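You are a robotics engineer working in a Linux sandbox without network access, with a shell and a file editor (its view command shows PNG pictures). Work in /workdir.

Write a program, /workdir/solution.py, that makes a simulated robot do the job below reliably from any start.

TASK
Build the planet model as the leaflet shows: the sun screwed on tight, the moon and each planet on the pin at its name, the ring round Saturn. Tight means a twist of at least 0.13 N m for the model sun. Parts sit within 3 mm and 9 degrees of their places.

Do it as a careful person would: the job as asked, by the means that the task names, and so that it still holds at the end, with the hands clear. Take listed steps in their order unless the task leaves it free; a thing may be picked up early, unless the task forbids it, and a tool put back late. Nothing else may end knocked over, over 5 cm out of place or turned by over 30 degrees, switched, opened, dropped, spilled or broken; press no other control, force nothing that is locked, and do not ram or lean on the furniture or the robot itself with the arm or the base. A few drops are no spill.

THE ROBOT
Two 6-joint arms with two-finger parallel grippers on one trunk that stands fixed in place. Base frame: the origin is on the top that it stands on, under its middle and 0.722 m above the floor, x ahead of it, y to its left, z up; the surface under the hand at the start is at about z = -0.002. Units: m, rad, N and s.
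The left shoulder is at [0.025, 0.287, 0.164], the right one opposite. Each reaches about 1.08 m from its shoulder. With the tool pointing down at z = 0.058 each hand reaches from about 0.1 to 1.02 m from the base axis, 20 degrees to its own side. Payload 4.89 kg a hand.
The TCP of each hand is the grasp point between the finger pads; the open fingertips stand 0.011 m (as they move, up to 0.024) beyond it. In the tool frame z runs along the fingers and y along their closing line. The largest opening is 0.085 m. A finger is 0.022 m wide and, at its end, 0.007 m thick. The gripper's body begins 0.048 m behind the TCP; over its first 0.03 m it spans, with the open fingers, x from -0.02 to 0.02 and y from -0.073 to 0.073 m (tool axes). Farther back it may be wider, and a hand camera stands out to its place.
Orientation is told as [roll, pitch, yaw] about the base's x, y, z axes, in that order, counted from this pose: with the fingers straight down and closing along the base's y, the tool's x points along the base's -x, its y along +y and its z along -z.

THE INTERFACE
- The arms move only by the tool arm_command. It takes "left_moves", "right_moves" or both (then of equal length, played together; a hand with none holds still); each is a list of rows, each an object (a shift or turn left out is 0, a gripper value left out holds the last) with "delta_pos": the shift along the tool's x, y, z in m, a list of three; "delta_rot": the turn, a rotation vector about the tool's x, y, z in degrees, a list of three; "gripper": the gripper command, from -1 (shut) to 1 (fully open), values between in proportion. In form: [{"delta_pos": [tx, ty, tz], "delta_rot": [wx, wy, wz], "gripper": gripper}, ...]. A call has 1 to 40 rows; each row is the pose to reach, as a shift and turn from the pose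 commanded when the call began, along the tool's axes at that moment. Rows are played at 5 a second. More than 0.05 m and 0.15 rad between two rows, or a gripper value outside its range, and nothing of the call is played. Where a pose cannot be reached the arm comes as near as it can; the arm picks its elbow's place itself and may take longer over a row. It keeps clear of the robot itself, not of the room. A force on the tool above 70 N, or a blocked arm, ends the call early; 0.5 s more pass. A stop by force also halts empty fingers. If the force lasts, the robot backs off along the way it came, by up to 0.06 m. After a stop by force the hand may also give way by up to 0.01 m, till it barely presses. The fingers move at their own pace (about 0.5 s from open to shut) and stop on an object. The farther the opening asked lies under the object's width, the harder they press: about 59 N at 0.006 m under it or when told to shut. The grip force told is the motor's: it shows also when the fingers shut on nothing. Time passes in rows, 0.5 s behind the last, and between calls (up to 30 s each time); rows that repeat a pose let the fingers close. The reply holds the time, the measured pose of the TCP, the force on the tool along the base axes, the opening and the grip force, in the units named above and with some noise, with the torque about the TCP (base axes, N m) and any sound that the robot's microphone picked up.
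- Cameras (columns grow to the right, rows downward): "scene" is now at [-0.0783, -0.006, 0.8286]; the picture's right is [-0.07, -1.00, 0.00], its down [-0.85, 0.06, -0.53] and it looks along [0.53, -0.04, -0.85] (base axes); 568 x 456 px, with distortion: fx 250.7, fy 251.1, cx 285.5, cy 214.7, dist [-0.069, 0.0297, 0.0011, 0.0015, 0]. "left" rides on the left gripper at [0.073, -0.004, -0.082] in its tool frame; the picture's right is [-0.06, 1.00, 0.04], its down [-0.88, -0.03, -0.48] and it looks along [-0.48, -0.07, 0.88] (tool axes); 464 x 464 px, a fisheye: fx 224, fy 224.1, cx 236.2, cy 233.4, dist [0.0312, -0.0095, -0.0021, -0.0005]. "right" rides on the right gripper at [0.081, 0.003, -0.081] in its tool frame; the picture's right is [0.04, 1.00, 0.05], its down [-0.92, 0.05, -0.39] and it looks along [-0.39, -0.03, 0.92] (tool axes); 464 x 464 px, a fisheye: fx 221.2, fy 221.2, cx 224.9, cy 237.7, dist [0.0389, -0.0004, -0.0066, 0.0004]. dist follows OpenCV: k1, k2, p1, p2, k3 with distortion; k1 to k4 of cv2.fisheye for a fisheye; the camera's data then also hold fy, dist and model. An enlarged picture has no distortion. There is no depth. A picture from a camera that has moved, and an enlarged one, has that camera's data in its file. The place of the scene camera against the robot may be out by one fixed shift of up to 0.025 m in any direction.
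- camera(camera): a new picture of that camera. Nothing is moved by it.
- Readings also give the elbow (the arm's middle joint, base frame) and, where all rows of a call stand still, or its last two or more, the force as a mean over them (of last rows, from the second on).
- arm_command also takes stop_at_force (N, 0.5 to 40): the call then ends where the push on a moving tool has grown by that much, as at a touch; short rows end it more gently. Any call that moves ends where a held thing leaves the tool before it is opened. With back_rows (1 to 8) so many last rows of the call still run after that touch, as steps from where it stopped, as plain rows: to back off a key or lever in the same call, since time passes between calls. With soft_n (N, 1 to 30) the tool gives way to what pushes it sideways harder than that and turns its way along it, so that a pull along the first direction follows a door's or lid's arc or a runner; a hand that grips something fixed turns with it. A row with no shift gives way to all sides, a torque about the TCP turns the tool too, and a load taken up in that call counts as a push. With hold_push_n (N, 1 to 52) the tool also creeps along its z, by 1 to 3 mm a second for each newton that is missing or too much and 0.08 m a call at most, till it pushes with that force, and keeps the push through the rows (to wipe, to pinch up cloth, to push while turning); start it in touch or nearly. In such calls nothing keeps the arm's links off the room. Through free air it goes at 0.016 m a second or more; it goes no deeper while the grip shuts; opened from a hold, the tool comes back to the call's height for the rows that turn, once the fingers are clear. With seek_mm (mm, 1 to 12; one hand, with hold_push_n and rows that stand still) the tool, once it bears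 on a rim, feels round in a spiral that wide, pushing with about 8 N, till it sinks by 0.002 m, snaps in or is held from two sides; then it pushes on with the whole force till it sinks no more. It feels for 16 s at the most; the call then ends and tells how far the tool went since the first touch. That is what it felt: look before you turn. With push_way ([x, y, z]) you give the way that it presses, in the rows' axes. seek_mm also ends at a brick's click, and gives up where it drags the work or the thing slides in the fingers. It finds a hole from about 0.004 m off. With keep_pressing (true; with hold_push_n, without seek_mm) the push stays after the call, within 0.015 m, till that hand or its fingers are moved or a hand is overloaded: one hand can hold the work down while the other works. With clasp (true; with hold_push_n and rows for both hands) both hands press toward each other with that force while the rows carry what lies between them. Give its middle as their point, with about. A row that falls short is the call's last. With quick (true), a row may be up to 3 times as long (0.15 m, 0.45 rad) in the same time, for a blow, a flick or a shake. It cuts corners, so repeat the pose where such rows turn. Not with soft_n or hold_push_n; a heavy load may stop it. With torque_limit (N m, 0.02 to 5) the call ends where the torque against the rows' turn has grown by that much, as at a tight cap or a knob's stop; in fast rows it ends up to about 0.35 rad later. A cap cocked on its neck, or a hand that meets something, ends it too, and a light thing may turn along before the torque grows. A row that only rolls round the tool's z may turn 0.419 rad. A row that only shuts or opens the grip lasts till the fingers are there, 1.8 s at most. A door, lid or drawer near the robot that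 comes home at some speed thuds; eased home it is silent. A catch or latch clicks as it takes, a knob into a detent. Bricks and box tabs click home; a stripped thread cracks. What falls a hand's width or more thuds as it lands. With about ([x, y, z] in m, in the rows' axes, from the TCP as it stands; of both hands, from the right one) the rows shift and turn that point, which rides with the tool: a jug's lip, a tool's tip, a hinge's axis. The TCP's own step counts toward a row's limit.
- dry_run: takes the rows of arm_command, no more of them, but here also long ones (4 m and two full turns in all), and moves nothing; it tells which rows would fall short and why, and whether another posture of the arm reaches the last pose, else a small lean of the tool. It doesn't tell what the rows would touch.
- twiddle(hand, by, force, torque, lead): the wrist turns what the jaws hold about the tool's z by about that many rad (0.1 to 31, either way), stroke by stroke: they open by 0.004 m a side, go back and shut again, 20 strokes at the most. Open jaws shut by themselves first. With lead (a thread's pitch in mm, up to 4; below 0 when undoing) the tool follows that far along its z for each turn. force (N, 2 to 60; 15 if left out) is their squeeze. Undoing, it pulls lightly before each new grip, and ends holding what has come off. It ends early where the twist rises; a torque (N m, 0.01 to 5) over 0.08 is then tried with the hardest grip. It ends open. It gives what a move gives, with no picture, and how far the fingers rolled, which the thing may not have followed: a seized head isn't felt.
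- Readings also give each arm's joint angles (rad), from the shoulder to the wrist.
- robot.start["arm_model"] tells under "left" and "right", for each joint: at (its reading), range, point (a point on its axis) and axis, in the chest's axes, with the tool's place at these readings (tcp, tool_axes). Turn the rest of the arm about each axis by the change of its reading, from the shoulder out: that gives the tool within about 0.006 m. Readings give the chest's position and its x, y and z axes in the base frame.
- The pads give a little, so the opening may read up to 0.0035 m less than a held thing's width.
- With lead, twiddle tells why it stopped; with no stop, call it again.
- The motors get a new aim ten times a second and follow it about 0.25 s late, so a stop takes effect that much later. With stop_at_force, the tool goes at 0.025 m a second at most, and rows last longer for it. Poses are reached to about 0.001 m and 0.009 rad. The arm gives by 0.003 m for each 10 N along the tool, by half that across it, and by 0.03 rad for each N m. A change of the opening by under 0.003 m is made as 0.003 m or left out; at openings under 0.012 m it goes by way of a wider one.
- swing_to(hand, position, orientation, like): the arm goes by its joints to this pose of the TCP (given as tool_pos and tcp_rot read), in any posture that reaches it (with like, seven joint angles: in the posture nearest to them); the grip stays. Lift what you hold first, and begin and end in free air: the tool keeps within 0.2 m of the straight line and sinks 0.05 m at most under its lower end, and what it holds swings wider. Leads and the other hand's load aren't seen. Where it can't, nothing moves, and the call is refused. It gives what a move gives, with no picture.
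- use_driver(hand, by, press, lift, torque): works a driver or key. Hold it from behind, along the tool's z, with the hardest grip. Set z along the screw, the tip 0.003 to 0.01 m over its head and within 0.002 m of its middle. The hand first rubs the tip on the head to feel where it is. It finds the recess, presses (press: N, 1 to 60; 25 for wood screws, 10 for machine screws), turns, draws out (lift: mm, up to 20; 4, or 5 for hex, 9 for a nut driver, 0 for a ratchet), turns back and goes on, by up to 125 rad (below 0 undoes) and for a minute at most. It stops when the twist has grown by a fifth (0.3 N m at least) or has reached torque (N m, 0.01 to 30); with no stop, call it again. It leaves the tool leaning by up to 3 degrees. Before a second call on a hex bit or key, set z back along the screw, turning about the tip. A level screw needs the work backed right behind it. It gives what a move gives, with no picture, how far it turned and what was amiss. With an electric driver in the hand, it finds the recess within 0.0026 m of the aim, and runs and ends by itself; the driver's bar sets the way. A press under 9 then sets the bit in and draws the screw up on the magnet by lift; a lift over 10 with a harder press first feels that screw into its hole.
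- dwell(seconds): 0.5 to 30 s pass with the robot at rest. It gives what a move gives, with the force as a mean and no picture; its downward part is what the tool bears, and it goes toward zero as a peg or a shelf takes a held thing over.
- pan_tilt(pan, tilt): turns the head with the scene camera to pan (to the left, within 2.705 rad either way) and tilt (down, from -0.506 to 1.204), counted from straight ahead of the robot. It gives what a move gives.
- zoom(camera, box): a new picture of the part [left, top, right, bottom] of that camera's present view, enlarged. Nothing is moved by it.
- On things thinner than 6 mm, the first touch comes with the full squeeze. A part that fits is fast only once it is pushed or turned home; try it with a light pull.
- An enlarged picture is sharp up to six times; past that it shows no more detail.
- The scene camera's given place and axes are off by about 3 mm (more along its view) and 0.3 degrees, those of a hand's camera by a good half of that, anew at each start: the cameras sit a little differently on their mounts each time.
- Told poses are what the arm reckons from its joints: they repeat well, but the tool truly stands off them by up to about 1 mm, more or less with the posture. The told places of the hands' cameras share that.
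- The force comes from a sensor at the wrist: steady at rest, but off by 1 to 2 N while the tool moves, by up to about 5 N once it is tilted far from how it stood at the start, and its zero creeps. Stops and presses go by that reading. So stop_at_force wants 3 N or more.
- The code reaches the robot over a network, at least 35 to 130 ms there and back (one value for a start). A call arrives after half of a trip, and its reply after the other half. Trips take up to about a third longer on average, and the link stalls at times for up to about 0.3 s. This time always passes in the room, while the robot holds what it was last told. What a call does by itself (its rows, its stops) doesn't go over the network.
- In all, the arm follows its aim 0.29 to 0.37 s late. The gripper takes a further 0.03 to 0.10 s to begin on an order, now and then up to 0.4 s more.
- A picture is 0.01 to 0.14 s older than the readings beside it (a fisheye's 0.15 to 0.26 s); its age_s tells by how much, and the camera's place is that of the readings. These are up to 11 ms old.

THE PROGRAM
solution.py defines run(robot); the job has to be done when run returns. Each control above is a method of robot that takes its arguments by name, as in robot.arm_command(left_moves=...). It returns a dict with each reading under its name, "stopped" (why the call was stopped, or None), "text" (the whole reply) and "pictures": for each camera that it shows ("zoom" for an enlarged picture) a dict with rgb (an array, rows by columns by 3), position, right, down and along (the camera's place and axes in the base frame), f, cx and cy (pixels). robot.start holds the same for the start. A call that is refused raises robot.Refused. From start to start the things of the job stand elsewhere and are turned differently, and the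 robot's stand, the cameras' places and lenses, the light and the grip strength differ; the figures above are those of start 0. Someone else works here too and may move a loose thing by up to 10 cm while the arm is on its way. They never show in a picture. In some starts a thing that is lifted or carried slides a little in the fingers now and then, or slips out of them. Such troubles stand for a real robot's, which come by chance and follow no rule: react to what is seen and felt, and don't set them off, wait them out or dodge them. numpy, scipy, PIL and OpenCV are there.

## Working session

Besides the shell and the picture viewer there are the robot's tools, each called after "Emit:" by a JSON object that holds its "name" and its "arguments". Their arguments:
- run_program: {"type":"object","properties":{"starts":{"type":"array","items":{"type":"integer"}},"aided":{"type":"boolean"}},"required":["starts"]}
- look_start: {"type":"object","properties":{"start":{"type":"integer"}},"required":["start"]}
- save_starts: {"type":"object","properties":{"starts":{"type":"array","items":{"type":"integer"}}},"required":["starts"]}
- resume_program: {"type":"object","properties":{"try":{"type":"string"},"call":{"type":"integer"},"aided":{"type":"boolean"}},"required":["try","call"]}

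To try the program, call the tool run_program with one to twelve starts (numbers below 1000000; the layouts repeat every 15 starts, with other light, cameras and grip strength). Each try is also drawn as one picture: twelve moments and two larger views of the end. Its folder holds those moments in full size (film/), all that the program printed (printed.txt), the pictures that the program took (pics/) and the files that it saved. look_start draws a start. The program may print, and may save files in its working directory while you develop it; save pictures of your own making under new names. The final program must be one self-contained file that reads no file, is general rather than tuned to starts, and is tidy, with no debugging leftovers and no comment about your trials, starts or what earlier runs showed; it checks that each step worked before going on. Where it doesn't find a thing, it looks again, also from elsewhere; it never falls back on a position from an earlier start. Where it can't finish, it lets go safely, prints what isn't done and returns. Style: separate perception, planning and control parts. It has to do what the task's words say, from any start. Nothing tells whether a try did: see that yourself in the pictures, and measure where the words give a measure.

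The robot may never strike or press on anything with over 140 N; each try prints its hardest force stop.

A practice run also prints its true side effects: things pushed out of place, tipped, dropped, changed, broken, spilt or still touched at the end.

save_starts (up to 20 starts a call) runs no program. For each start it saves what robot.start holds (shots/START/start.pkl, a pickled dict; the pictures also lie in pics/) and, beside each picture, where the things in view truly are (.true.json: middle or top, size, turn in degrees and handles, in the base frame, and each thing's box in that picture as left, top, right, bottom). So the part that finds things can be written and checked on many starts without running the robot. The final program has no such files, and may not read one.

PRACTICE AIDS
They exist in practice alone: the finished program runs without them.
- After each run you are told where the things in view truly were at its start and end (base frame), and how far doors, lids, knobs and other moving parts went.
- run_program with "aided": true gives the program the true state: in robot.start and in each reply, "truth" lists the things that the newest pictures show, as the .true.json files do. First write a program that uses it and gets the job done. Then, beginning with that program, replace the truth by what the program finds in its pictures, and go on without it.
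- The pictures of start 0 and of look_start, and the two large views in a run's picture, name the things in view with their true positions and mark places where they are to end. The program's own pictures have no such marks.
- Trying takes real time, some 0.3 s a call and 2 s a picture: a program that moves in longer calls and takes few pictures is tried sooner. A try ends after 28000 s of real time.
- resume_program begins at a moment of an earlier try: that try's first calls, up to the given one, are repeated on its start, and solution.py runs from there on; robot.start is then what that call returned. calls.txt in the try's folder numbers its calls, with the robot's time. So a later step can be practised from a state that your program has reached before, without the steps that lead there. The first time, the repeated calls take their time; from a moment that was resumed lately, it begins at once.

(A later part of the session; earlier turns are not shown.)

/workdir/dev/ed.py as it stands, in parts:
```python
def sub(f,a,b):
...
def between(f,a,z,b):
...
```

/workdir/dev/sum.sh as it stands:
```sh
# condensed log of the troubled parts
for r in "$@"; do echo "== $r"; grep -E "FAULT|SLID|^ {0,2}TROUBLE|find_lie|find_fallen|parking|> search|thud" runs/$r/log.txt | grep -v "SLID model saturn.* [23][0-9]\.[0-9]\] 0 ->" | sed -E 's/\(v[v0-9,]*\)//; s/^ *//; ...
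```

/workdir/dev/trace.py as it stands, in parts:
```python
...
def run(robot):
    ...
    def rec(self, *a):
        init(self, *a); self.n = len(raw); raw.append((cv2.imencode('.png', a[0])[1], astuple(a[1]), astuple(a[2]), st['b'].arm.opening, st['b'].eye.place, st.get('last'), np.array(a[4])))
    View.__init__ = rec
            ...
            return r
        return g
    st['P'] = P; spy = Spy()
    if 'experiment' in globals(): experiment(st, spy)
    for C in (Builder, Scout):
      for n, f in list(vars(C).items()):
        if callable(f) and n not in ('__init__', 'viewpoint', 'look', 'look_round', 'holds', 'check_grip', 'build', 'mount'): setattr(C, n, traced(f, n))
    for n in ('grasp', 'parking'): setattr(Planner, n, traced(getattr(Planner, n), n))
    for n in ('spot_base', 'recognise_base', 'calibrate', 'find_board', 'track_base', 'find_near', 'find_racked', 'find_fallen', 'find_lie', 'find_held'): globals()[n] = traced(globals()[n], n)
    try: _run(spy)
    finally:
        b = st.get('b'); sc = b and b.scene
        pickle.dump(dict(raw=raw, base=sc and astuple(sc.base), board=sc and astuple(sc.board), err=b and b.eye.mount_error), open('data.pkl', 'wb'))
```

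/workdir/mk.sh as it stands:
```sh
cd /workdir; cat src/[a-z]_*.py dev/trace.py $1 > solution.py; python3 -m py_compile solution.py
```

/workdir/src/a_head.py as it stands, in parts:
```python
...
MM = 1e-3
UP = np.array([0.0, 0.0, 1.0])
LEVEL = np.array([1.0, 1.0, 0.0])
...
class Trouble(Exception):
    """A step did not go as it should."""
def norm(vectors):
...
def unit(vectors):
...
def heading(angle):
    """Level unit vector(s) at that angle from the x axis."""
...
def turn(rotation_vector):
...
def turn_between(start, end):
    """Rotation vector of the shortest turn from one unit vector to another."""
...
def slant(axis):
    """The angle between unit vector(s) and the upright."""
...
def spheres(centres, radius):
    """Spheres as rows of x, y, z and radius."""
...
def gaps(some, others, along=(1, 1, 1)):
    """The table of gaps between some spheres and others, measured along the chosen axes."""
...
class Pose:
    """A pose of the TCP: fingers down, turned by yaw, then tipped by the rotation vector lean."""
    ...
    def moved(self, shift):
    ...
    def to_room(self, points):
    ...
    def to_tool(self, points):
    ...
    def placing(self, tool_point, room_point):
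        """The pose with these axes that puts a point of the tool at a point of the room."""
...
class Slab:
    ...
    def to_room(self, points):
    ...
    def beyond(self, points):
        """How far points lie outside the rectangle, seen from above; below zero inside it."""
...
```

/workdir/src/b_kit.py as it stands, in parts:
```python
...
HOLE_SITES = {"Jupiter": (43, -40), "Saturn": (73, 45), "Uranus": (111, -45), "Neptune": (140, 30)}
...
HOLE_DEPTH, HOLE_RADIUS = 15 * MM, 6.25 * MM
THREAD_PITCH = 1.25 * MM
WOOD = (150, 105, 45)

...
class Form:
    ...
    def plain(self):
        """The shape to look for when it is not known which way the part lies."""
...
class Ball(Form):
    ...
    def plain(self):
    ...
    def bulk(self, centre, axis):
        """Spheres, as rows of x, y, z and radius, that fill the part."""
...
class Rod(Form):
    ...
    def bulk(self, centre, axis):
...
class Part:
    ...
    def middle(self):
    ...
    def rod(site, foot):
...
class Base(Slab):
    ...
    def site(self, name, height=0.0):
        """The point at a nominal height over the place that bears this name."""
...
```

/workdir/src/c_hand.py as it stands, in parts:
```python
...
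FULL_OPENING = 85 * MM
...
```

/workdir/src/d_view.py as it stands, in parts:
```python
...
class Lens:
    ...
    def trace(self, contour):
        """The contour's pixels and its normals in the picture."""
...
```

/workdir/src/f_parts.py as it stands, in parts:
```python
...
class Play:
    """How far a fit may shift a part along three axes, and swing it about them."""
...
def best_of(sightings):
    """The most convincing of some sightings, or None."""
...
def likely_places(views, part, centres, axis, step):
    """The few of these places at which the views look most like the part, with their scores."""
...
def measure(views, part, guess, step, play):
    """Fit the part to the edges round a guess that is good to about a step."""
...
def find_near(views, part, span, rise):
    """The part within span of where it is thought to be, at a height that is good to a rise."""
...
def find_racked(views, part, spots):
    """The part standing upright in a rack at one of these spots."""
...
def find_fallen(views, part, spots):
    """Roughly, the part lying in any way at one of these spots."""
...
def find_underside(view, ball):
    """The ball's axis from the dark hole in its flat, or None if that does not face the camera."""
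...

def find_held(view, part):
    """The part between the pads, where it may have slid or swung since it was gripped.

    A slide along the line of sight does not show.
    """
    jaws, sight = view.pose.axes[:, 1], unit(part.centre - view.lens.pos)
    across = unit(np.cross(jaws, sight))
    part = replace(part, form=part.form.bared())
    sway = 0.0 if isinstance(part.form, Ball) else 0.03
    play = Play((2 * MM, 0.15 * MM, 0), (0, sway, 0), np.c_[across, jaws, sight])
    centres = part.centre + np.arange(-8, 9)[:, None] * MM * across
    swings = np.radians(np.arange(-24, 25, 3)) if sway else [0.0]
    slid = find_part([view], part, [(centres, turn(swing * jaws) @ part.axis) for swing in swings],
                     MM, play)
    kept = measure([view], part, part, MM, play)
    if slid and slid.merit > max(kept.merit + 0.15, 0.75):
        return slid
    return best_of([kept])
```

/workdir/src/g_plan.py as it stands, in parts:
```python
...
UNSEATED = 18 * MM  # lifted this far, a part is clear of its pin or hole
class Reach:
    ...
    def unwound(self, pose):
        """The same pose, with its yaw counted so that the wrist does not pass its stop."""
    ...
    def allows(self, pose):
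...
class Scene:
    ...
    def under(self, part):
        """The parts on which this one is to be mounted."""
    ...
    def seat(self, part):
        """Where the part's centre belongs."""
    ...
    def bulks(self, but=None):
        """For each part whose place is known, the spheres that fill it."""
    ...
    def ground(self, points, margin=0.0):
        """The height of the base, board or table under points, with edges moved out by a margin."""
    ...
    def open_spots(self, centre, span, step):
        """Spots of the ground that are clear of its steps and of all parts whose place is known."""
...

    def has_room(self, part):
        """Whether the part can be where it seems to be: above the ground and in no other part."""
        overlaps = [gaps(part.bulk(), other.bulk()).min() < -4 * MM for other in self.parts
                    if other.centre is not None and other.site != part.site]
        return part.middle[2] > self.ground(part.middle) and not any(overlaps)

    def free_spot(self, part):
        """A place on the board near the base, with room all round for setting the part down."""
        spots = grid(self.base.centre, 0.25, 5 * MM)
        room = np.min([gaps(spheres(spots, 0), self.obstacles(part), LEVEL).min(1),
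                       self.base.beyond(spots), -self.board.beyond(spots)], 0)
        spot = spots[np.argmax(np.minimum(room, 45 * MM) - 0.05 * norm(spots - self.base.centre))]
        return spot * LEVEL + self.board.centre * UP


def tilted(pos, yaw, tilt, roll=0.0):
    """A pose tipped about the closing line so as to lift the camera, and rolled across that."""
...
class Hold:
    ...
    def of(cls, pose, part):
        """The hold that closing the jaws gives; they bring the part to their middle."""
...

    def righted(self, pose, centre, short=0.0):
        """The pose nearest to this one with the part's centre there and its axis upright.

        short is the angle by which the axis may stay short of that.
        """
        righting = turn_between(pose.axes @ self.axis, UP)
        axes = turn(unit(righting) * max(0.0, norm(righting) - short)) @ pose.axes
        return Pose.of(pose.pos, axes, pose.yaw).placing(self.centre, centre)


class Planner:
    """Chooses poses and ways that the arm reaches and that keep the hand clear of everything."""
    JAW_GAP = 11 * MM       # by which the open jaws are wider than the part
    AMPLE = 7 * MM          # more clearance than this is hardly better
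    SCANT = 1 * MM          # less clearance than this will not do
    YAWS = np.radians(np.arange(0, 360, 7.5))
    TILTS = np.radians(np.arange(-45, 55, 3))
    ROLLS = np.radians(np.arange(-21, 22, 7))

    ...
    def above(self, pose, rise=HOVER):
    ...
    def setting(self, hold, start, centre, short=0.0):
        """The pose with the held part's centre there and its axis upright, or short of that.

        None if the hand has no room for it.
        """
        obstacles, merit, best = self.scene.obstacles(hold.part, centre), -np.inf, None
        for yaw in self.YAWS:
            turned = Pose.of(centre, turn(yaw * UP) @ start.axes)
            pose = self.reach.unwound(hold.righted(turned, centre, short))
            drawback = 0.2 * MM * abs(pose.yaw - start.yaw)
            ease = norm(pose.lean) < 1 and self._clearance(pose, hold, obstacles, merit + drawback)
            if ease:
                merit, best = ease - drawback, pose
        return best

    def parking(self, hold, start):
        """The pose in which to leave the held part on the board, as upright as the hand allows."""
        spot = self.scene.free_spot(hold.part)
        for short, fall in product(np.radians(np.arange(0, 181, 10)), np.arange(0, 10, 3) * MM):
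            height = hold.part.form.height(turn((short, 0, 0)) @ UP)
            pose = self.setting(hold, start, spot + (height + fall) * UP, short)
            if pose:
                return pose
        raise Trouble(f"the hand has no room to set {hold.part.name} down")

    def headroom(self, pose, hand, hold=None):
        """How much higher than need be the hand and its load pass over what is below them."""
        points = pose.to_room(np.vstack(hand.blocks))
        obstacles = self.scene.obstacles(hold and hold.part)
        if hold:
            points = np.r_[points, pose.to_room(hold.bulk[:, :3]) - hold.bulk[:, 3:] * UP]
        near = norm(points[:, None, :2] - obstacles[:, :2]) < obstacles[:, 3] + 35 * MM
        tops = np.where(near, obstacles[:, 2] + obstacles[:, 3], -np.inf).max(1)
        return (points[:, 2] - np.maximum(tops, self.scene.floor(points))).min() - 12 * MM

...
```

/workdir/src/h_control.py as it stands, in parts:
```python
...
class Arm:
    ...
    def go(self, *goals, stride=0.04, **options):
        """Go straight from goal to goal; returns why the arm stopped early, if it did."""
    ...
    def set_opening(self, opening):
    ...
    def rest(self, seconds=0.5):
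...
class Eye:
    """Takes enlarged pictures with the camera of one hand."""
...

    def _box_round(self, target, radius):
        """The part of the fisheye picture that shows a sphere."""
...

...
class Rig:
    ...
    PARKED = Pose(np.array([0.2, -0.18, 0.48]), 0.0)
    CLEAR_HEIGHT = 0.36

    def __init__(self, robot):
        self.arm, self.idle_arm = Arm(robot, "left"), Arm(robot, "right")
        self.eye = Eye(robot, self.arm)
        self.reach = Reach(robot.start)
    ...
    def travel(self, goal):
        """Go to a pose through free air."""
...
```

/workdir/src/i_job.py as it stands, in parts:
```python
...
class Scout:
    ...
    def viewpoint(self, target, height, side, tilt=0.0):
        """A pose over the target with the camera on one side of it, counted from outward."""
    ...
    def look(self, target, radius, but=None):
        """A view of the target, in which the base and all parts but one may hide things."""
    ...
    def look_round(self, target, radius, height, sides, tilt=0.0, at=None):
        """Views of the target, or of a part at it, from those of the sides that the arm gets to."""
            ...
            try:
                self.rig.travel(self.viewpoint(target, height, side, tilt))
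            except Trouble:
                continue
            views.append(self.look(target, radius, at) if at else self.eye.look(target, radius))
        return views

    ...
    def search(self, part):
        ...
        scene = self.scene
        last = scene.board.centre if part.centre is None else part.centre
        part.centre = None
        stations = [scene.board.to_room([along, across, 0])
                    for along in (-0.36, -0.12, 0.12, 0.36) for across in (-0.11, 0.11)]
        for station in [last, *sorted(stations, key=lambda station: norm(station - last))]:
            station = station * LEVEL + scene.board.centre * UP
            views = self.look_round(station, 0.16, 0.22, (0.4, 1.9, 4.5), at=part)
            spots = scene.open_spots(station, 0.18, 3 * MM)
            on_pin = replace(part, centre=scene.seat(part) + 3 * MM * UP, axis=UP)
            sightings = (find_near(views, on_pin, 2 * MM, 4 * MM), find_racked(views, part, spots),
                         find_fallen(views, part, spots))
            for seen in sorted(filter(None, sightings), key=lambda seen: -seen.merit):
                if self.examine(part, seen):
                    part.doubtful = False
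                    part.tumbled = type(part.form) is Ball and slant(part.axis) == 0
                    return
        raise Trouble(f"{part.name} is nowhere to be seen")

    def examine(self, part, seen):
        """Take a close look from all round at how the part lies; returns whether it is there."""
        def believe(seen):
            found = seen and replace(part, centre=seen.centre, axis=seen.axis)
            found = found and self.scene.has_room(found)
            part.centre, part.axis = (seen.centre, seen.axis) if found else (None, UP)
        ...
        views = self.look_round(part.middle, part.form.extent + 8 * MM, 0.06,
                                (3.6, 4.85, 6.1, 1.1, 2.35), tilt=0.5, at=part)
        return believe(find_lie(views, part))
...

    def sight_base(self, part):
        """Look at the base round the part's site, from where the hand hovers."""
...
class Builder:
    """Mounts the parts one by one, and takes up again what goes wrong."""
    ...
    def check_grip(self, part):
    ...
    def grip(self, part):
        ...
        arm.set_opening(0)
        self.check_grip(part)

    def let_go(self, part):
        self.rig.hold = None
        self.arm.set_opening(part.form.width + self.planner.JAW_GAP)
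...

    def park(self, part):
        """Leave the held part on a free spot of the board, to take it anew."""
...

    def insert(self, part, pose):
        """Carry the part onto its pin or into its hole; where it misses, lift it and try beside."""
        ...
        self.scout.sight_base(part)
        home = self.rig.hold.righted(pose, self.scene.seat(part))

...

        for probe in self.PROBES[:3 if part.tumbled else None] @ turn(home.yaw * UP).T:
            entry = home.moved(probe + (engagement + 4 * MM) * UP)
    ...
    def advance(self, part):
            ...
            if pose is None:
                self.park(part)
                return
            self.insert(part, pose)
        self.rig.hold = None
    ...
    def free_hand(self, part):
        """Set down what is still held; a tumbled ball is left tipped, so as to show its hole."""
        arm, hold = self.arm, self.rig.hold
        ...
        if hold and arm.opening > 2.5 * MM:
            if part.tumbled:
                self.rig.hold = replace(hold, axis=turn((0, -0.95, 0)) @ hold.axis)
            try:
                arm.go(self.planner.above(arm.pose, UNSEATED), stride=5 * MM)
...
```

```bash
cd /workdir && sh dev/sum.sh 021_start44 021_start49 | grep -v "find_fallen.*None" | sed 's/= find_//'
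```

```text
== 021_start44
FAULT sun 12 15
TROUBLE sun is not between the fingers
> search sun
fallen  sun .. -> Seen([581.0, -286.4, 23.3],[0.0, 0.0, 1.0],0.78) (0.8s)
fallen  sun .. -> Seen([581.2, -286.4, 23.0],[0.0, 0.0, 1.0],0.80) (0.5s)
fallen  sun .. -> Seen([580.0, -288.7, 24.1],[0.0, 0.0, 1.0],0.76) (0.3s)
fallen  sun .. -> Seen([580.9, -286.2, 24.1],[0.0, 0.0, 1.0],0.84) (0.4s)
TROUBLE sun is nowhere to be seen
TROUBLE the hand met something on its way to Earth
> search Earth
lie  Earth -> Seen([617.1, -303.1, 17.2],[0.0, 0.0, 1.0],0.69) (0.3s)
TROUBLE the hand met something on its way to Earth
> search Earth
fallen  Earth .. -> Seen([617.3, -302.9, 15.9],[0.0, 0.0, 1.0],0.79) (0.5s)
lie  Earth -> Seen([617.0, -303.0, 17.2],[0.0, 0.0, 1.0],0.93) (0.3s)
FAULT moon 14 20
TROUBLE moon is not between the fingers
> search moon
fallen  moon .. -> Seen([492.3, 10.9, 5.2],[0.0, 0.0, 1.0],0.88) (0.6s)
lie  moon -> Seen([492.4, 10.7, 4.7],[0.0, 0.0, 1.0],0.98) (0.3s)
FAULT Jupiter 6 17
TROUBLE Jupiter is not between the fingers
> search Jupiter
lie  Jupiter -> None (0.3s)
TROUBLE Jupiter is nowhere to be seen
SLID model saturn [0.8, 0.8, 11.4] 0 -> [1.5, 0.7, 9.8] 5
TROUBLE Uranus is not where it was
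> search Uranus
fallen  Uranus .. -> Seen([629.7, -249.9, 13.0],[0.0, 0.0, 1.0],0.91) (0.6s)
lie  Uranus -> Seen([629.6, -250.1, 13.2],[-0.431, -0.167, -0.887],0.92) (1.0s)
= parking  Uranus,[-0.2, 0.0, 17.8],[-0.956, -0.183, 0.228]) -> Pose([547.9, -55.6, 31.7],-3.42,46) (0.7s)
SLID model uranus [0.0, 0.5, 18.9] 152 -> [-0.5, -1.1, 18.1] 60
> search Uranus
fallen  Uranus .. -> Seen([536.5, -43.5, 13.7],[0.0, 0.0, 1.0],0.95) (0.4s)
lie  Uranus -> Seen([536.7, -43.7, 13.7],[-0.822, 0.496, 0.279],0.91) (0.3s)
SLID model uranus [0.1, -0.2, 17.7] 72 -> [-0.6, -0.4, 17.7] 2
TROUBLE the ring is not where it was
> search the ring
fallen  the ring .. -> Seen([285.9, 96.0, 8.0],[-0.017, 0.237, 0.971],0.85) (10.1s)
lie  the ring -> Seen([285.8, 96.0, 7.3],[-0.022, 0.235, 0.972],0.93) (2.7s)
SLID planet ring [0.8, -0.7, 14.5] 166 -> [0.2, -0.6, 12.9] 177
SLID planet ring [0.2, -0.6, 12.9] 177 -> [0.0, -0.2, 12.5] 179
> search sun
fallen  sun .. -> Seen([558.2, -291.8, 23.7],[0.0, 0.0, 1.0],0.76) (0.6s)
lie  sun -> Seen([558.7, -292.2, 23.2],[0.434, -0.731, -0.526],0.92) (1.3s)
= parking  sun,[-0.1, 0.0, 10.9],[-0.487, 0.822, 0.295]) -> Pose([532.5, -42.6, 41.4],-2.51,45) (1.2s)
SLID model sun [-0.1, 1.0, 11.7] 122 -> [0.4, 1.1, 12.0] 81
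> search sun
fallen  sun .. -> Seen([539.9, -61.1, 23.5],[0.0, 0.0, 1.0],0.68) (0.6s)
lie  sun -> Seen([540.6, -61.6, 23.4],[0.14, -0.833, -0.536],0.95) (1.0s)
= parking  sun,[-0.3, -0.0, 11.0],[-0.897, 0.359, -0.256]) -> Pose([533.0, -39.6, 36.5],-1.21,55) (0.4s)
SLID model sun [-0.6, 0.8, 11.6] 122 -> [-1.4, 0.8, 11.9] 19
> search sun
fallen  sun .. -> Seen([535.2, -39.3, 23.5],[0.0, 0.0, 1.0],0.97) (0.6s)
lie  sun -> None (0.3s)
lie  sun -> None (0.2s)
fallen  sun .. -> Seen([514.7, -23.5, 24.4],[0.0, 0.0, 1.0],0.67) (0.5s)
lie  sun -> Seen([514.0, -24.0, 24.3],[0.872, -0.476, -0.116],0.92) (0.5s)
SLID model sun [-0.2, 0.4, 15.5] 96 -> [-1.5, 0.1, 15.5] 1
SLID model sun [0.7, -1.0, 7.7] 0 -> [0.7, 0.7, 7.9] 0
SLID model sun [0.4, -0.9, 9.2] 0 -> [0.7, 0.9, 8.1] 0
SLID model sun [-0.4, -0.9, 9.5] 0 -> [0.0, 0.8, 9.7] 0
SLID model sun [0.3, -1.0, 11.0] 0 -> [-1.1, -0.0, 11.6] 0
> search Jupiter
TROUBLE Jupiter is nowhere to be seen
== 021_start49
FAULT the rod of Uranus 7 10
TROUBLE the rod of Uranus is not between the fingers
> search the rod of Uranus
fallen  the rod of Uranus .. -> Seen([290.4, 34.3, 59.3],[0.003, -0.001, 1.0],0.93) (8.1s)
lie  the rod of Uranus -> Seen([290.5, 34.1, 60.2],[0.0, 0.0, 1.0],0.96) (9.0s)
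SLID model jupiter [0.2, -0.4, 10.9] 0 -> [0.1, 0.0, 8.6] 5
FAULT Saturn 3 25
TROUBLE Saturn is not between the fingers
> search Saturn
fallen  Saturn .. -> Seen([626.6, -182.5, 24.1],[0.0, 0.0, 1.0],0.64) (0.4s)
lie  Saturn -> Seen([629.1, -181.1, 27.9],[0.0, 0.0, 1.0],0.84) (14.6s)
FAULT Uranus 14 20
#501 heard: thud
TROUBLE Uranus is not between the fingers
> search Uranus
fallen  Uranus .. -> Seen([281.8, 89.9, 17.4],[0.0, 0.0, 1.0],0.93) (0.4s)
lie  Uranus -> Seen([281.6, 89.6, 18.0],[0.0, 0.0, 1.0],0.86) (0.3s)
```

```bash
cd /workdir && n=$(grep -n "Pose(\[533.0, -39.6" runs/021_start44/log.txt | head -1 | cut -d: -f1); sed -n "$n,+52p" runs/021_start44/log.txt | grep -v -E "dwell|rod" | sed -E 's/ *#/#/; s/arm_c//; s/^ *//; s/ T -?0.*//' | cut -c1-130; n=$(grep -n "SLID model jupiter" runs/021_start49/log.txt | head -1 | cut -d: -f1); sed -n "$((n-9)),+14p" runs/021_start49/log.txt | sed -E 's/^ *//; s/arm_c//' | cut -c1-150
```

```text
= parking  Hold(sun,[-0.3, -0.0, 11.0],[-0.897, 0.359, -0.256]) Pose([542.0, -69.6, 48.3],-1.80,47) -> Pose([533.0, -39.6, 36.5],-
#893 1834.5  23 [532.5, -39.3, 56.4] F [0.0, -1.2, -1.1] w 50.7
SLID model sun [-0.6, 0.8, 11.6] 122 -> [-1.4, 0.8, 11.9] 19
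#894 1841.1  30 stop=4 [533.3, -39.7, 30.7] F [0.3, -1.4, 0.9] w 50.7
#895 1842.0  1 [533.2, -39.8, 31.3] F [0.6, -1.1, 0.0] w 50.7
> let_go sun
#896 1843.2  1 [533.2, -39.8, 31.4] F [0.0, -1.2, 0.9] w 63.6
TRUTH model sun [0.537, -0.04, 0.024] tilt 4 yaw 174.0 [-0.003, 0.051]
#897 1844.7  4 [533.0, -39.8, 81.7] F [0.6, -1.7, -0.6] w 63.6
TRUTH model sun [0.536, -0.039, 0.023] tilt 0 yaw 174.0 [-0.001, 0.048]
> advance sun
> search sun
#898 1850.9  27 [539.8, -47.0, 218.7] F [0.3, -0.3, 0.5] w 63.6
#901 1855.7  14 [539.9, -46.9, 218.5] F [-0.5, -0.8, 1.4] w 63.6
#904 1862.3  23 [539.4, -45.8, 218.8] F [-0.7, -0.9, 0.6] w 63.6
= find_near (v239,v240,v241) sun 0.002 0.004 -> None (0.1s)
= find_racked (v239,v240,v241) sun .. -> Seen([534.9, -39.5, 21.7],[0.0, 0.0, 1.0],0.78) (0.6s)
= find_fallen (v239,v240,v241) sun .. -> Seen([535.2, -39.3, 23.5],[0.0, 0.0, 1.0],0.97) (0.6s)
> examine sun Seen([535.2, -39.3, 23.5],[0.0, 0.0, 1.0],0.97)
#907 1868.3  13 [502.4, -35.8, 88.9] F [-1.1, -0.9, 0.9] w 63.6
TRUTH model sun [0.515, -0.024, 0.024] tilt 97 yaw -104.0 [-0.013, 0.061]
#910 1873.8  17 [521.4, -69.5, 89.3] F [-1.0, -0.1, 2.3] w 63.6
#913 1879.2  17 [559.1, -61.9, 83.3] F [-0.9, -0.9, 2.3] w 63.6
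#916 1889.3  40 [563.3, -30.9, 195.5] F [0.4, 0.0, 1.2] w 63.6
#917 1892.3  11 [562.9, -23.3, 196.3] F [0.6, -0.8, 1.5] w 63.6
#920 1898.7  22 [528.0, -6.4, 83.6] F [0.4, 0.0, 0.6] w 63.6
= find_lie (v242,v243,v244,v245,v246) sun -> None (0.3s)
> examine sun Seen([534.9, -39.5, 21.7],[0.0, 0.0, 1.0],0.78)
#923 1904.4  17 [502.0, -36.2, 88.7] F [-0.5, -0.4, 0.3] w 63.6
#926 1909.8  17 [521.2, -69.6, 89.5] F [-0.9, -0.1, 1.6] w 63.6
#929 1915.2  17 [558.8, -61.5, 81.5] F [-0.5, -0.1, 2.1] w 63.6
#932 1925.2  40 [562.7, -31.4, 195.4] F [0.3, -0.7, 1.8] w 63.6
#933 1928.2  11 [562.5, -23.1, 194.9] F [0.6, 0.0, 0.5] w 63.6
#936 1934.6  22 [528.2, -7.5, 81.9] F [-1.0, -0.4, 0.1] w 63.6
= find_lie (v247,v248,v249,v250,v251) sun -> None (0.2s)
#939 1941.2  22 [611.5, -117.3, 218.2] F [-1.1, 0.7, 0.7] w 63.6
#942 1946.0  14 [611.4, -117.1, 218.5] F [-0.6, -0.5, 1.9] w 63.6
#945 1952.7  23 [610.5, -117.1, 218.4] F [-0.1, -0.5, 1.9] w 63.6
#372 701.0 dwell [233.7, 167.4, 94.1] F [0.3, 0.6, 0.7] w 56.7 T 0.01
= find_near (v76) Jupiter 0.008 0 -> Seen([234.1, 167.0, 31.3],[0.0, 0.0, 1.0],0.92) (0.1s)
< sight_part [-0.2, -0.3, 0.0]
#374 704.0  11 stop=7.0 [234.4, 166.9, 42.5] F [0.7, 0.5, 0.5] w 56.7 T 0.0
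#375 705.8  1 [234.4, 166.9, 42.9] F [0.9, 0.7, 0.6] w 43.9 T 0.02
HELD model jupiter [0.2, -0.4, 10.9] 0
#376 707.4  5 [234.5, 166.4, 61.3] F [0.5, 0.7, 0.3] w 43.9 T -0.02
> insert Jupiter Pose([373.0, -13.6, 112.8],-1.44,0)
#377 711.6  17 [373.0, -13.1, 162.6] F [0.7, 0.5, 0.2] w 43.9 T -0.02
SLID model jupiter [0.2, -0.4, 10.9] 0 -> [0.1, 0.0, 8.6] 5
> sight_hold
#378 712.6 dwell [373.0, -13.1, 162.4] F [0.5, 0.3, 0.1] w 43.9 T 0.0
TRUTH model jupiter [0.373, -0.013, 0.153] tilt 5 yaw 140.0 [0.129, 0.177]
= find_held v77 Jupiter -> Seen([373.1, -13.8, 151.9],[0.0, -0.0, 1.0],0.80) (0.1s)
> sight_base Jupiter
```

```bash
cd /workdir && sh dev/sum.sh 021_start31 021_start42 | grep -v -E "find_fallen|> search|refused" | sed 's/= find_//' | uniq | head -60; n=$(grep -n "refused" runs/021_start42/log.txt | head -1 | cut -d: -f1); sed -n "$((n-9)),+9p" runs/021_start42/log.txt | grep -v dwell| sed -E 's/^ *//; s/arm_c//' | cut -c1-150
```

```text
== 021_start31
FAULT Venus 9 17
#154 heard: thud
TROUBLE Venus is not between the fingers
lie  Venus -> Seen([588.9, -308.7, 11.7],[0.0, 0.0, 1.0],0.84) (0.4s)
TROUBLE Venus does not go onto its place
= parking  Venus,[0.0, 0.0, 13.7],[0.812, -0.0, -0.583]) -> Pose([535.9, -44.5, 24.7],-1.05,54) (0.2s)
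SLID model venus [0.1, -0.5, 14.5] 66 -> [-0.5, -0.7, 14.1] 44
lie  Venus -> Seen([528.8, -33.3, 10.8],[0.0, 0.0, 1.0],0.81) (0.3s)
TROUBLE Venus does not go onto its place
= parking  Venus,[-0.0, 0.0, 18.1],[0.813, 0.002, -0.582]) -> Pose([538.0, -47.7, 24.3],-1.04,54) (0.1s)
SLID model venus [0.3, -0.3, 17.8] 45 -> [-0.2, -0.6, 18.7] 97
lie  Venus -> Seen([536.0, -51.7, 11.6],[-0.025, -0.02, -0.999],0.96) (0.8s)
TROUBLE the hand met something on its way to Venus
lie  Venus -> Seen([536.0, -51.7, 11.5],[0.007, -0.04, -0.999],0.94) (0.8s)
= parking  Venus,[-5.2, -0.0, 18.3],[-0.798, -0.023, 0.602]) -> Pose([524.9, -24.3, 36.0],-0.34,30) (1.3s)
SLID model venus [-5.1, -0.4, 19.6] 180 -> [-5.3, -0.1, 19.9] 113
lie  Venus -> Seen([530.2, -35.1, 11.4],[0.753, -0.528, -0.392],0.95) (0.6s)
= parking  Venus,[-5.0, -0.0, 18.3],[-0.858, -0.005, -0.514]) -> Pose([517.9, -23.4, 25.8],-0.73,49) (0.3s)
SLID model venus [-5.5, -0.1, 18.5] 114 -> [-5.1, 0.0, 18.1] 11
lie  Venus -> Seen([510.1, 12.9, 11.6],[0.284, -0.661, -0.694],0.94) (0.8s)
= parking  Venus,[-5.3, 0.0, 17.9],[-0.981, -0.093, -0.172]) -> Pose([521.3, -20.5, 28.6],-0.89,50) (0.5s)
SLID model venus [-5.5, -0.1, 19.0] 132 -> [-5.6, 0.3, 18.5] 29
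lie  Venus -> Seen([542.1, -79.1, 11.6],[-0.503, 0.758, -0.416],0.89) (0.5s)
= parking  Venus,[-0.4, -0.0, 18.3],[-0.364, 0.885, 0.291]) -> Pose([536.5, -44.3, 35.8],0.98,37) (0.8s)
SLID model venus [-0.9, 0.4, 19.1] 114 -> [-0.8, -0.2, 19.5] 70
lie  Venus -> Seen([518.8, -17.7, 11.5],[-0.006, 0.012, -1.0],0.93) (1.1s)
= parking  Venus,[-4.9, -0.0, 18.1],[-0.817, -0.003, 0.576]) -> Pose([520.6, -21.8, 30.1],-0.67,47) (0.8s)
SLID model venus [-4.7, 0.1, 19.1] 180 -> [-5.6, -0.4, 19.3] 81
FAULT the rod of Jupiter 7 13
TROUBLE the rod of Jupiter is not between the fingers
lie  the rod of Jupiter -> Seen([347.1, -41.3, 83.3],[0.0, 0.0, 1.0],0.78) (7.8s)
FAULT the rod of Saturn 0 13
TROUBLE the rod of Saturn is not between the fingers
lie  the rod of Saturn -> Seen([206.3, 33.6, 66.4],[0.0, 0.0, 1.0],0.82) (10.2s)
lie  Venus -> Seen([558.7, -51.4, 11.4],[-0.906, 0.065, -0.417],0.93) (0.5s)
= parking  Venus,[-4.9, 0.0, 18.8],[-0.712, 0.643, -0.281]) -> Pose([541.4, -43.7, 35.7],1.34,39) (0.9s)
SLID model venus [-5.2, 0.9, 19.5] 114 -> [-5.3, -0.2, 19.3] 49
lie  Venus -> Seen([518.3, -16.3, 11.9],[-0.336, 0.3, -0.893],0.96) (0.6s)
= parking  Venus,[-5.7, 0.0, 18.1],[-0.986, 0.055, 0.159]) -> Pose([543.5, -47.9, 28.7],2.26,49) (0.6s)
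SLID model venus [-6.0, 0.6, 19.2] 152 -> [-5.2, 0.2, 18.4] 49
lie  Venus -> Seen([528.3, -33.4, 11.5],[0.0, 0.0, 1.0],0.88) (0.3s)
TROUBLE Venus does not go onto its place
= parking  Venus,[-0.1, 0.0, 14.2],[0.815, -0.003, -0.579]) -> Pose([537.3, -45.7, 25.0],-1.05,55) (0.2s)
SLID model venus [0.3, -0.6, 14.6] 74 -> [0.1, -0.2, 14.6] 47
lie  Venus -> Seen([526.9, -33.6, 11.2],[0.0, 0.0, 1.0],0.88) (0.4s)
TROUBLE Venus does not go onto its place
= parking  Venus,[0.2, 0.0, 18.2],[0.816, -0.002, -0.578]) -> Pose([540.8, -47.5, 24.1],-0.91,55) (0.2s)
SLID model venus [-0.2, 0.2, 18.2] 68 -> [-1.3, 0.2, 15.0] 107
lie  Venus -> Seen([538.4, -56.0, 11.8],[-0.444, 0.09, -0.892],0.91) (1.2s)
= parking  Venus,[-5.0, -0.0, 17.8],[-0.911, 0.313, 0.267]) -> Pose([540.3, -44.7, 35.0],1.21,39) (1.3s)
SLID model venus [-5.8, 0.6, 18.5] 152 -> [-6.0, -0.0, 18.6] 89
lie  Venus -> Seen([516.2, -14.5, 11.6],[-0.726, -0.038, -0.687],0.90) (1.3s)
= parking  Venus,[-4.9, -0.0, 17.9],[-0.817, 0.575, 0.043]) -> Pose([540.0, -44.1, 35.5],0.92,42) (1.6s)
SLID model venus [-4.9, 0.2, 18.8] 133 -> [-4.6, 0.5, 18.3] 80
lie  Venus -> Seen([532.4, -8.9, 11.9],[-0.592, 0.135, -0.795],0.90) (1.1s)
= parking  Venus,[-5.2, -0.0, 17.8],[-0.949, 0.304, 0.086]) -> Pose([542.1, -43.1, 34.5],1.88,34) (1.2s)
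SLID model venus [-5.6, 0.4, 18.2] 142 -> [-5.4, 0.5, 18.5] 70
lie  Venus -> Seen([510.6, -32.6, 11.7],[-0.283, 0.343, -0.896],0.95) (0.8s)
= parking  Venus,[-7.2, 0.0, 20.1],[-0.922, 0.171, 0.346]) -> Pose([543.1, -47.8, 34.7],1.92,35) (1.5s)
= find_racked (v49,v50,v51) Mars .. -> Seen([604.2, -351.7, 17.0],[0.0, 0.0, 1.0],0.91) (0.5s)
= find_fallen (v49,v50,v51) Mars .. -> Seen([607.9, -351.9, 12.4],[0.0, 0.0, 1.0],0.67) (0.5s)
> examine Mars Seen([604.2, -351.7, 17.0],[0.0, 0.0, 1.0],0.91)
#257 542.5  13 [574.1, -339.8, 87.8] F [0.5, -0.3, 1.8] w 85.3 T -0.01
#260 548.0  18 [516.4, -301.2, 114.7] F [1.4, -1.7, 0.9] w 85.3 T 0.11
#263 553.4  17 [470.3, -215.7, 114.0] F [1.2, -1.9, -0.2] w 85.3 T -0.01
TROUBLE a picture was refused: the box must be [left, top, right, bottom]
```

```bash
cd /workdir && n=$(grep -n "met something" runs/021_start31/log.txt | head -1 | cut -d: -f1); sed -n "$((n-11)),+13p" runs/021_start31/log.txt | grep -v dwell| sed -E 's/^ *//; s/arm_c//' | cut -c1-150; cat > /tmp/e.py <<'E'
exec(open('/workdir/dev/ed.py').read())
sub('src/b_kit.py','THREAD_PITCH = 1.25 * MM\n','THREAD_PITCH = 1.25 * MM\n')
between('src/g_plan.py','    def righted(','class Planner:','''    def righted(self, yaw, centre, short=0.0):
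        """The pose with the part's centre there and its axis upright, or by an angle short of it."""
        righting = turn_between(Pose(centre, yaw).axes @ self.axis, UP)
        lean = unit(righting) * max(0.0, norm(righting) - short)
        return Pose(centre, yaw, lean).placing(self.centre, centre)


''')
sub('src/g_plan.py','''        for yaw in self.YAWS:
            turned = Pose.of(centre, turn(yaw * UP) @ start.axes)
            pose = self.reach.unwound(hold.righted(turned, centre, short))
''','''        for yaw in start.yaw + self.YAWS:
            pose = self.reach.unwound(hold.righted(yaw, centre, short))
''')
between('src/g_plan.py','    def parking(','    def headroom(','''    def parking(self, hold, start, spots):
        """The pose in which to leave the held part at one of the spots, as upright as may be."""
        shorts = np.radians(np.arange(0, 181, 10))
        for fall, short, spot in product(np.array([0, 3, 8]) * MM, shorts, spots):
            height = hold.part.form.height(turn((short, 0, 0)) @ UP)
            pose = self.setting(hold, start, spot + (height + fall) * UP, short)
            if pose:
                return pose
        raise Trouble(f"the hand has no room to set {hold.part.name} down")

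''')
sub('src/g_plan.py','''    def free_spot(self, part):''','''    def nests(self):
        """The mouths of the empty holes for rods, in which a ball lies still at any tilt."""
        mouths = [self.base.site(name) for name in HOLE_SITES]
        mouths += [bulk[:, :3].mean(0) * LEVEL + (self.board.centre + rod.form.rack + rod.form.sunk)
                   * UP for rod, bulk in self.racks.items() if isinstance(rod.form, Rod)]
        taken = gaps(spheres(mouths, HOLE_RADIUS), np.vstack(self.bulks())).min(1) < 0
        return np.array(mouths)[~taken]

    def free_spot(self, part):''')
between('src/g_plan.py','    def has_room(','    def nests(','''    def may_be(self, part):
        """Whether the part can be where it seems to be: above ground, and not where its like is."""
        likes = [other for other in self.parts if other.centre is not None
                 and other.site != part.site and 0.75 < other.form.radius / part.form.radius < 1.33]
        return (part.middle[2] > self.ground(part.middle) and all(
            gaps(part.bulk(), other.bulk()).min() > -part.form.radius for other in likes))

''')
sub('src/i_job.py','self.scene.has_room','self.scene.may_be')
sub('src/i_job.py','''                self.rig.travel(self.viewpoint(target, height, side, tilt))
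            except Trouble:
                continue
            views.append(self.look(target, radius, at) if at else self.eye.look(target, radius))
''','''                pose = self.viewpoint(target, height, side, tilt)
                if not self.eye.covers(pose, target):
                    pose = self.viewpoint(target, height, side)
                self.rig.travel(pose)
                views.append(self.look(target, radius, at) if at else self.eye.look(target, radius))
            except Trouble:
                continue
''')
sub('src/h_control.py','''    def _box_round(''','''    def covers(self, pose, target):
        """Whether the target is well within the picture when the hand has this pose."""
        return slant(unit(pose.to_tool(target) - self.place) @ self.axes) < 0.5

    def _box_round(''')
sub('src/h_control.py','''    CLEAR_HEIGHT = 0.36
''','''    WATCHING = tilted(np.array([0.36, -0.06, 0.4]), 0.7, -1.0)
    CLEAR_HEIGHT = 0.36
''')
sub('src/h_control.py','self.eye = Eye(robot, self.arm)','self.eye, self.idle_eye = Eye(robot, self.arm), Eye(robot, self.idle_arm)')
sub('src/i_job.py','(3.6, 4.85, 6.1, 1.1, 2.35), tilt=0.5','(3.6, 5.2, 0.4, 2.0), tilt=0.35')
sub('src/i_job.py','''    def sight_base(self, part):''','''    def sight_underside(self):
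        """Show the held ball to the other hand's camera, to see which way its hole points."""
        rig, hold, watching = self.rig, self.rig.hold, self.rig.WATCHING
        centre = watching.to_room(-1.2 * rig.idle_eye.place)
        lean = 0.8 * heading(watching.yaw + np.pi / 2)
        poses = [self.reach.unwound(Pose(centre, watching.yaw + roll, lean))
                 for roll in (-0.5, 0.5, np.pi - 0.5, np.pi + 0.5)]
        poses = [pose.placing(hold.centre, centre) for pose in sorted(poses, key=lambda pose: pose.yaw)]
        rig.travel(poses[0])
        rig.idle_arm.go(watching)
        sightings = []
        try:
            for pose in poses:
                rig.arm.go(pose)
                view = rig.idle_eye.look(centre, hold.part.form.radius + 12 * MM)
                seen = find_shown(view, replace(hold.part, centre=centre))
                sightings.append(seen and replace(seen, axis=seen.axis @ rig.arm.pose.axes))
        finally:
            rig.idle_arm.go(rig.PARKED)
        seen = best_of(sightings)
        if seen:
            rig.hold, hold.part.tumbled = replace(hold, axis=seen.axis), False

    def sight_base(self, part):''')
sub('src/f_parts.py','''def find_held(''','''def find_shown(view, ball):
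    """The axis of a ball that the other hand holds up to the camera, or None."""
    ball = replace(ball, form=ball.form.plain())
    centres = ball.centre + np.array(list(product(range(-6, 7, 2), repeat=3))) * MM
    sightings = [measure([view], ball, guess, 2 * MM, Play((2 * MM,) * 3, (0,) * 3))
                 for guess in likely_places([view], ball, centres, UP, 2 * MM)]
    seen = max(sightings, key=lambda seen: seen.merit, default=None)
    return seen and find_underside(view, replace(ball, centre=seen.centre))


def find_held(''')
between('src/i_job.py','    def park(','    def insert(','''    def park(self, part, nested=False):
        """Leave the held part on a free spot of the board or in a nest, to take it anew."""
        arm, hold, scene = self.arm, self.rig.hold, self.scene
        part.centre = arm.pose.to_room(hold.centre)
        pose = self.planner.parking(hold, arm.pose,
                                    scene.nests() if nested else [scene.free_spot(part)])
        self.rig.travel(self.planner.above(pose, 20 * MM))
        arm.go(pose.moved(-10 * MM * UP), stride=MM, stop_at_force=4)
        part.centre, part.axis = arm.pose.to_room(hold.centre), arm.pose.axes @ hold.axis
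        part.doubtful |= not nested
        self.let_go(part)

''')
sub('src/i_job.py','self.PROBES[:3 if part.tumbled else None]','self.PROBES')
sub('src/i_job.py','self.rig.hold.righted(pose, ','self.rig.hold.righted(pose.yaw, ')
sub('src/i_job.py','''            self.check_grip(part)
            pose = self.planner.setting(''','''            self.check_grip(part)
            if part.tumbled:
                self.scout.sight_underside()
            pose = self.planner.setting(''')
sub('src/i_job.py','''                self.park(part)
                return
''','''                self.park(part, nested=type(part.form) is Ball)
                return
''')
sub('src/i_job.py','''Set down what is still held; a tumbled ball is left tipped, so as to show its hole.''','''Open the hand; what it still holds is set down first.''')
sub('src/i_job.py','''            if part.tumbled:
                self.rig.hold = replace(hold, axis=turn((0, -0.95, 0)) @ hold.axis)
''','')
between('src/i_job.py','        last = scene.board.centre if part','    def examine(','''        last = scene.board.centre if part.centre is None else part.centre
        known = [replace(part, centre=last),
                 replace(part, centre=scene.seat(part) + 3 * MM * UP, axis=UP)]
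        part.centre = None
        stations = [scene.board.to_room([along, across, 0])
                    for along in (-0.6, -0.36, -0.12, 0.12, 0.36, 0.6)
                    for across in (-0.33, -0.11, 0.11, 0.33)]
        stations.sort(key=lambda spot: norm(spot - last) + max(0.0, scene.board.beyond(spot)))
        for station in [last * LEVEL + scene.board.centre * UP, *stations]:
            if scene.board.beyond(station) > 0.1 and not self.reach.allows(Pose(station, 0.0)):
                continue
            views = self.look_round(station, 0.16, 0.22, (0.4, 1.9, 4.5), at=part)
            spots = scene.open_spots(station, 0.18, 3 * MM)
            sightings = [find_racked(views, part, spots), find_fallen(views, part, spots),
                         *(find_near(views, guess, 4 * MM, 4 * MM) for guess in known)]
            for seen in sorted(filter(None, sightings), key=lambda seen: -seen.merit):
                if self.examine(part, seen):
                    part.doubtful = False
                    part.tumbled = type(part.form) is Ball and slant(part.axis) == 0
                    return
        raise Trouble(f"{part.name} is nowhere to be seen")

''')
sub('dev/trace.py',"'find_lie', 'find_held')","'find_lie', 'find_held', 'find_shown')")
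sub('dev/trace.py',"st['b'].arm.opening, st['b'].eye.place","a[3].opening, st['b'].eye.place")
E
python3 /tmp/e.py; cat > dev/x_balls.py <<'E'


def experiment(st, robot):
    rng = np.random.default_rng(int(robot.start['left_tool_pos'][0] * 1e5) + 5)
    mount = Builder.mount; done = []
    def mnt(self, part):
        arm, sc = self.arm, self.scene
        if part not in done and all(o.mounted for o in sc.under(part)) and rng.random() < SHARE:
            self.grip(part)
            arm.go(self.planner.above(arm.pose, UNSEATED), stride=4 * MM)
            spot = sc.board.to_room([rng.uniform(-0.12, 0.12), -0.095, part.form.foot + rng.uniform(0.02, 0.03)])
            hold = self.rig.hold
            pose = self.planner.setting(replace(hold, axis=turn((0, -0.8, 0)) @ -UP), arm.pose, spot) or self.planner.setting(hold, arm.pose, spot + 0.04 * UP)
            self.rig.travel(self.planner.above(pose, 0))
            st['P']('FAULT', part.name); self.let_go(part); arm.set_opening(FULL_OPENING); arm.rest(2)
            part.centre, part.doubtful = spot, True
        done.append(part)
        mount(self, part)
    Builder.mount = mnt
SHARE = 1.0
E
sed -i 's/find_lie|/find_lie|find_shown.*Seen|/' dev/sum.sh; sh mk.sh dev/x_balls.py
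```

```text
< examine True
> grip Venus
= grasp  Venus -> Pose([528.8, -42.5, 26.2],2.23,54) (1.6s)
#338 728.2  35 [528.6, -42.3, 75.8] F [2.3, 1.9, -2.9] w 85.1 T -0.26
#339 729.5  1 [528.6, -42.3, 75.7] F [2.3, 1.6, -2.8] w 36.1 T -0.24
> sight_part Venus
= find_near (v67) Venus 0.008 0 -> Seen([536.0, -51.1, 11.6],[-0.025, -0.02, -0.999],0.92) (0.1s)
< sight_part [-0.0, 0.6, 0.0]
#342 734.3  11 stop=7.0 [537.6, -41.3, 51.0] F [2.9, 1.9, -3.2] w 36.1 T -0.34 the left forearm leant on something, up to 73 N hardest press of base, 
TRUTH model jupiter [0.314, 0.126, 0.028] tilt 1 yaw 136.0 [0.006, 0.05]
TROUBLE the hand met something on its way to Venus
TROUBLE the hand met something on its way to Venus
> free_hand Venus
```

Emit:
{"name": "run_program", "arguments": {"starts": [31], "aided": true}}

```text
start 31: the program ran to its end; ended at 720 s after 325 calls; force stops 0; side effects: none; picture: runs/022_start31/film.png
truly, at the start (base frame, m): model mercury middle [0.23, 0.123, 0.014], turned 36.0 degrees; model venus middle [0.629, -0.311, 0.017], turned 70.0 degrees; model earth middle [0.354, 0.083, 0.018], turned 11.0 degrees; model moon middle [0.64, -0.228, 0.013], turned 151.0 degrees; model mars middle [0.716, -0.311, 0.016], turned -155.0 degrees; long rod middle [0.206, 0.034, 0.043], turned 139.0 degrees; model jupiter middle [0.314, 0.126, 0.028], turned 136.0 degrees; long rod middle [0.239, -0.002, 0.043], turned 108.0 degrees; model saturn middle [0.676, -0.268, 0.024], turned -99.0 degrees; planet ring middle [0.29, 0.058, 0.009], turned -61.0 degrees; short rod middle [0.545, -0.335, 0.03], turned 112.0 degrees; model uranus middle [0.593, -0.271, 0.02], turned -33.0 degrees; short rod middle [0.578, -0.371, 0.03],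 turned -91.0 degrees; model neptune middle [0.271, 0.173, 0.02], turned 41.0 degrees; model sun middle [0.661, -0.381, 0.024], turned 56.0 degrees; leaflet middle [0.291, -0.387, 0.123], turned 133.0 degrees
truly, at the end (base frame, m): model mercury middle [0.591, -0.138, 0.008], turned -30.0 degrees; model venus middle [0.629, -0.311, 0.017], turned 70.0 degrees; model earth middle [0.354, 0.083, 0.018], turned 11.0 degrees; model moon middle [0.64, -0.228, 0.013], turned 151.0 degrees; model mars middle [0.716, -0.311, 0.016], turned -155.0 degrees; long rod middle [0.206, 0.034, 0.043], turned 139.0 degrees; model jupiter middle [0.314, 0.126, 0.028], turned 136.0 degrees; long rod middle [0.239, -0.002, 0.043], turned 108.0 degrees; model saturn middle [0.676, -0.268, 0.024], turned -99.0 degrees; planet ring middle [0.29, 0.058, 0.009], turned -61.0 degrees; short rod middle [0.545, -0.335, 0.03], turned 112.0 degrees; model uranus middle [0.593, -0.271, 0.02], turned -33.0 degrees; short rod middle [0.578, -0.371, 0.03], turned -91.0 degrees; model neptune middle [0.271, 0.173, 0.02], turned 41.0 degrees; model sun middle [0.516, -0.217, 0.062], turned 113.0 degrees; leaflet middle [0.291, -0.387, 0.123], turned 133.0 degrees
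Trouble: Mercury is nowhere to be seen.
Stopped: a move was refused: row 1 steps farther than a row can; nothing moved.
Not mounted: Mercury, Venus, Earth, moon, Mars, the rod of Jupiter, the rod of Saturn, the rod of Uranus, the rod of Neptune, Jupiter, Saturn, Uranus, Neptune, the ring.
```

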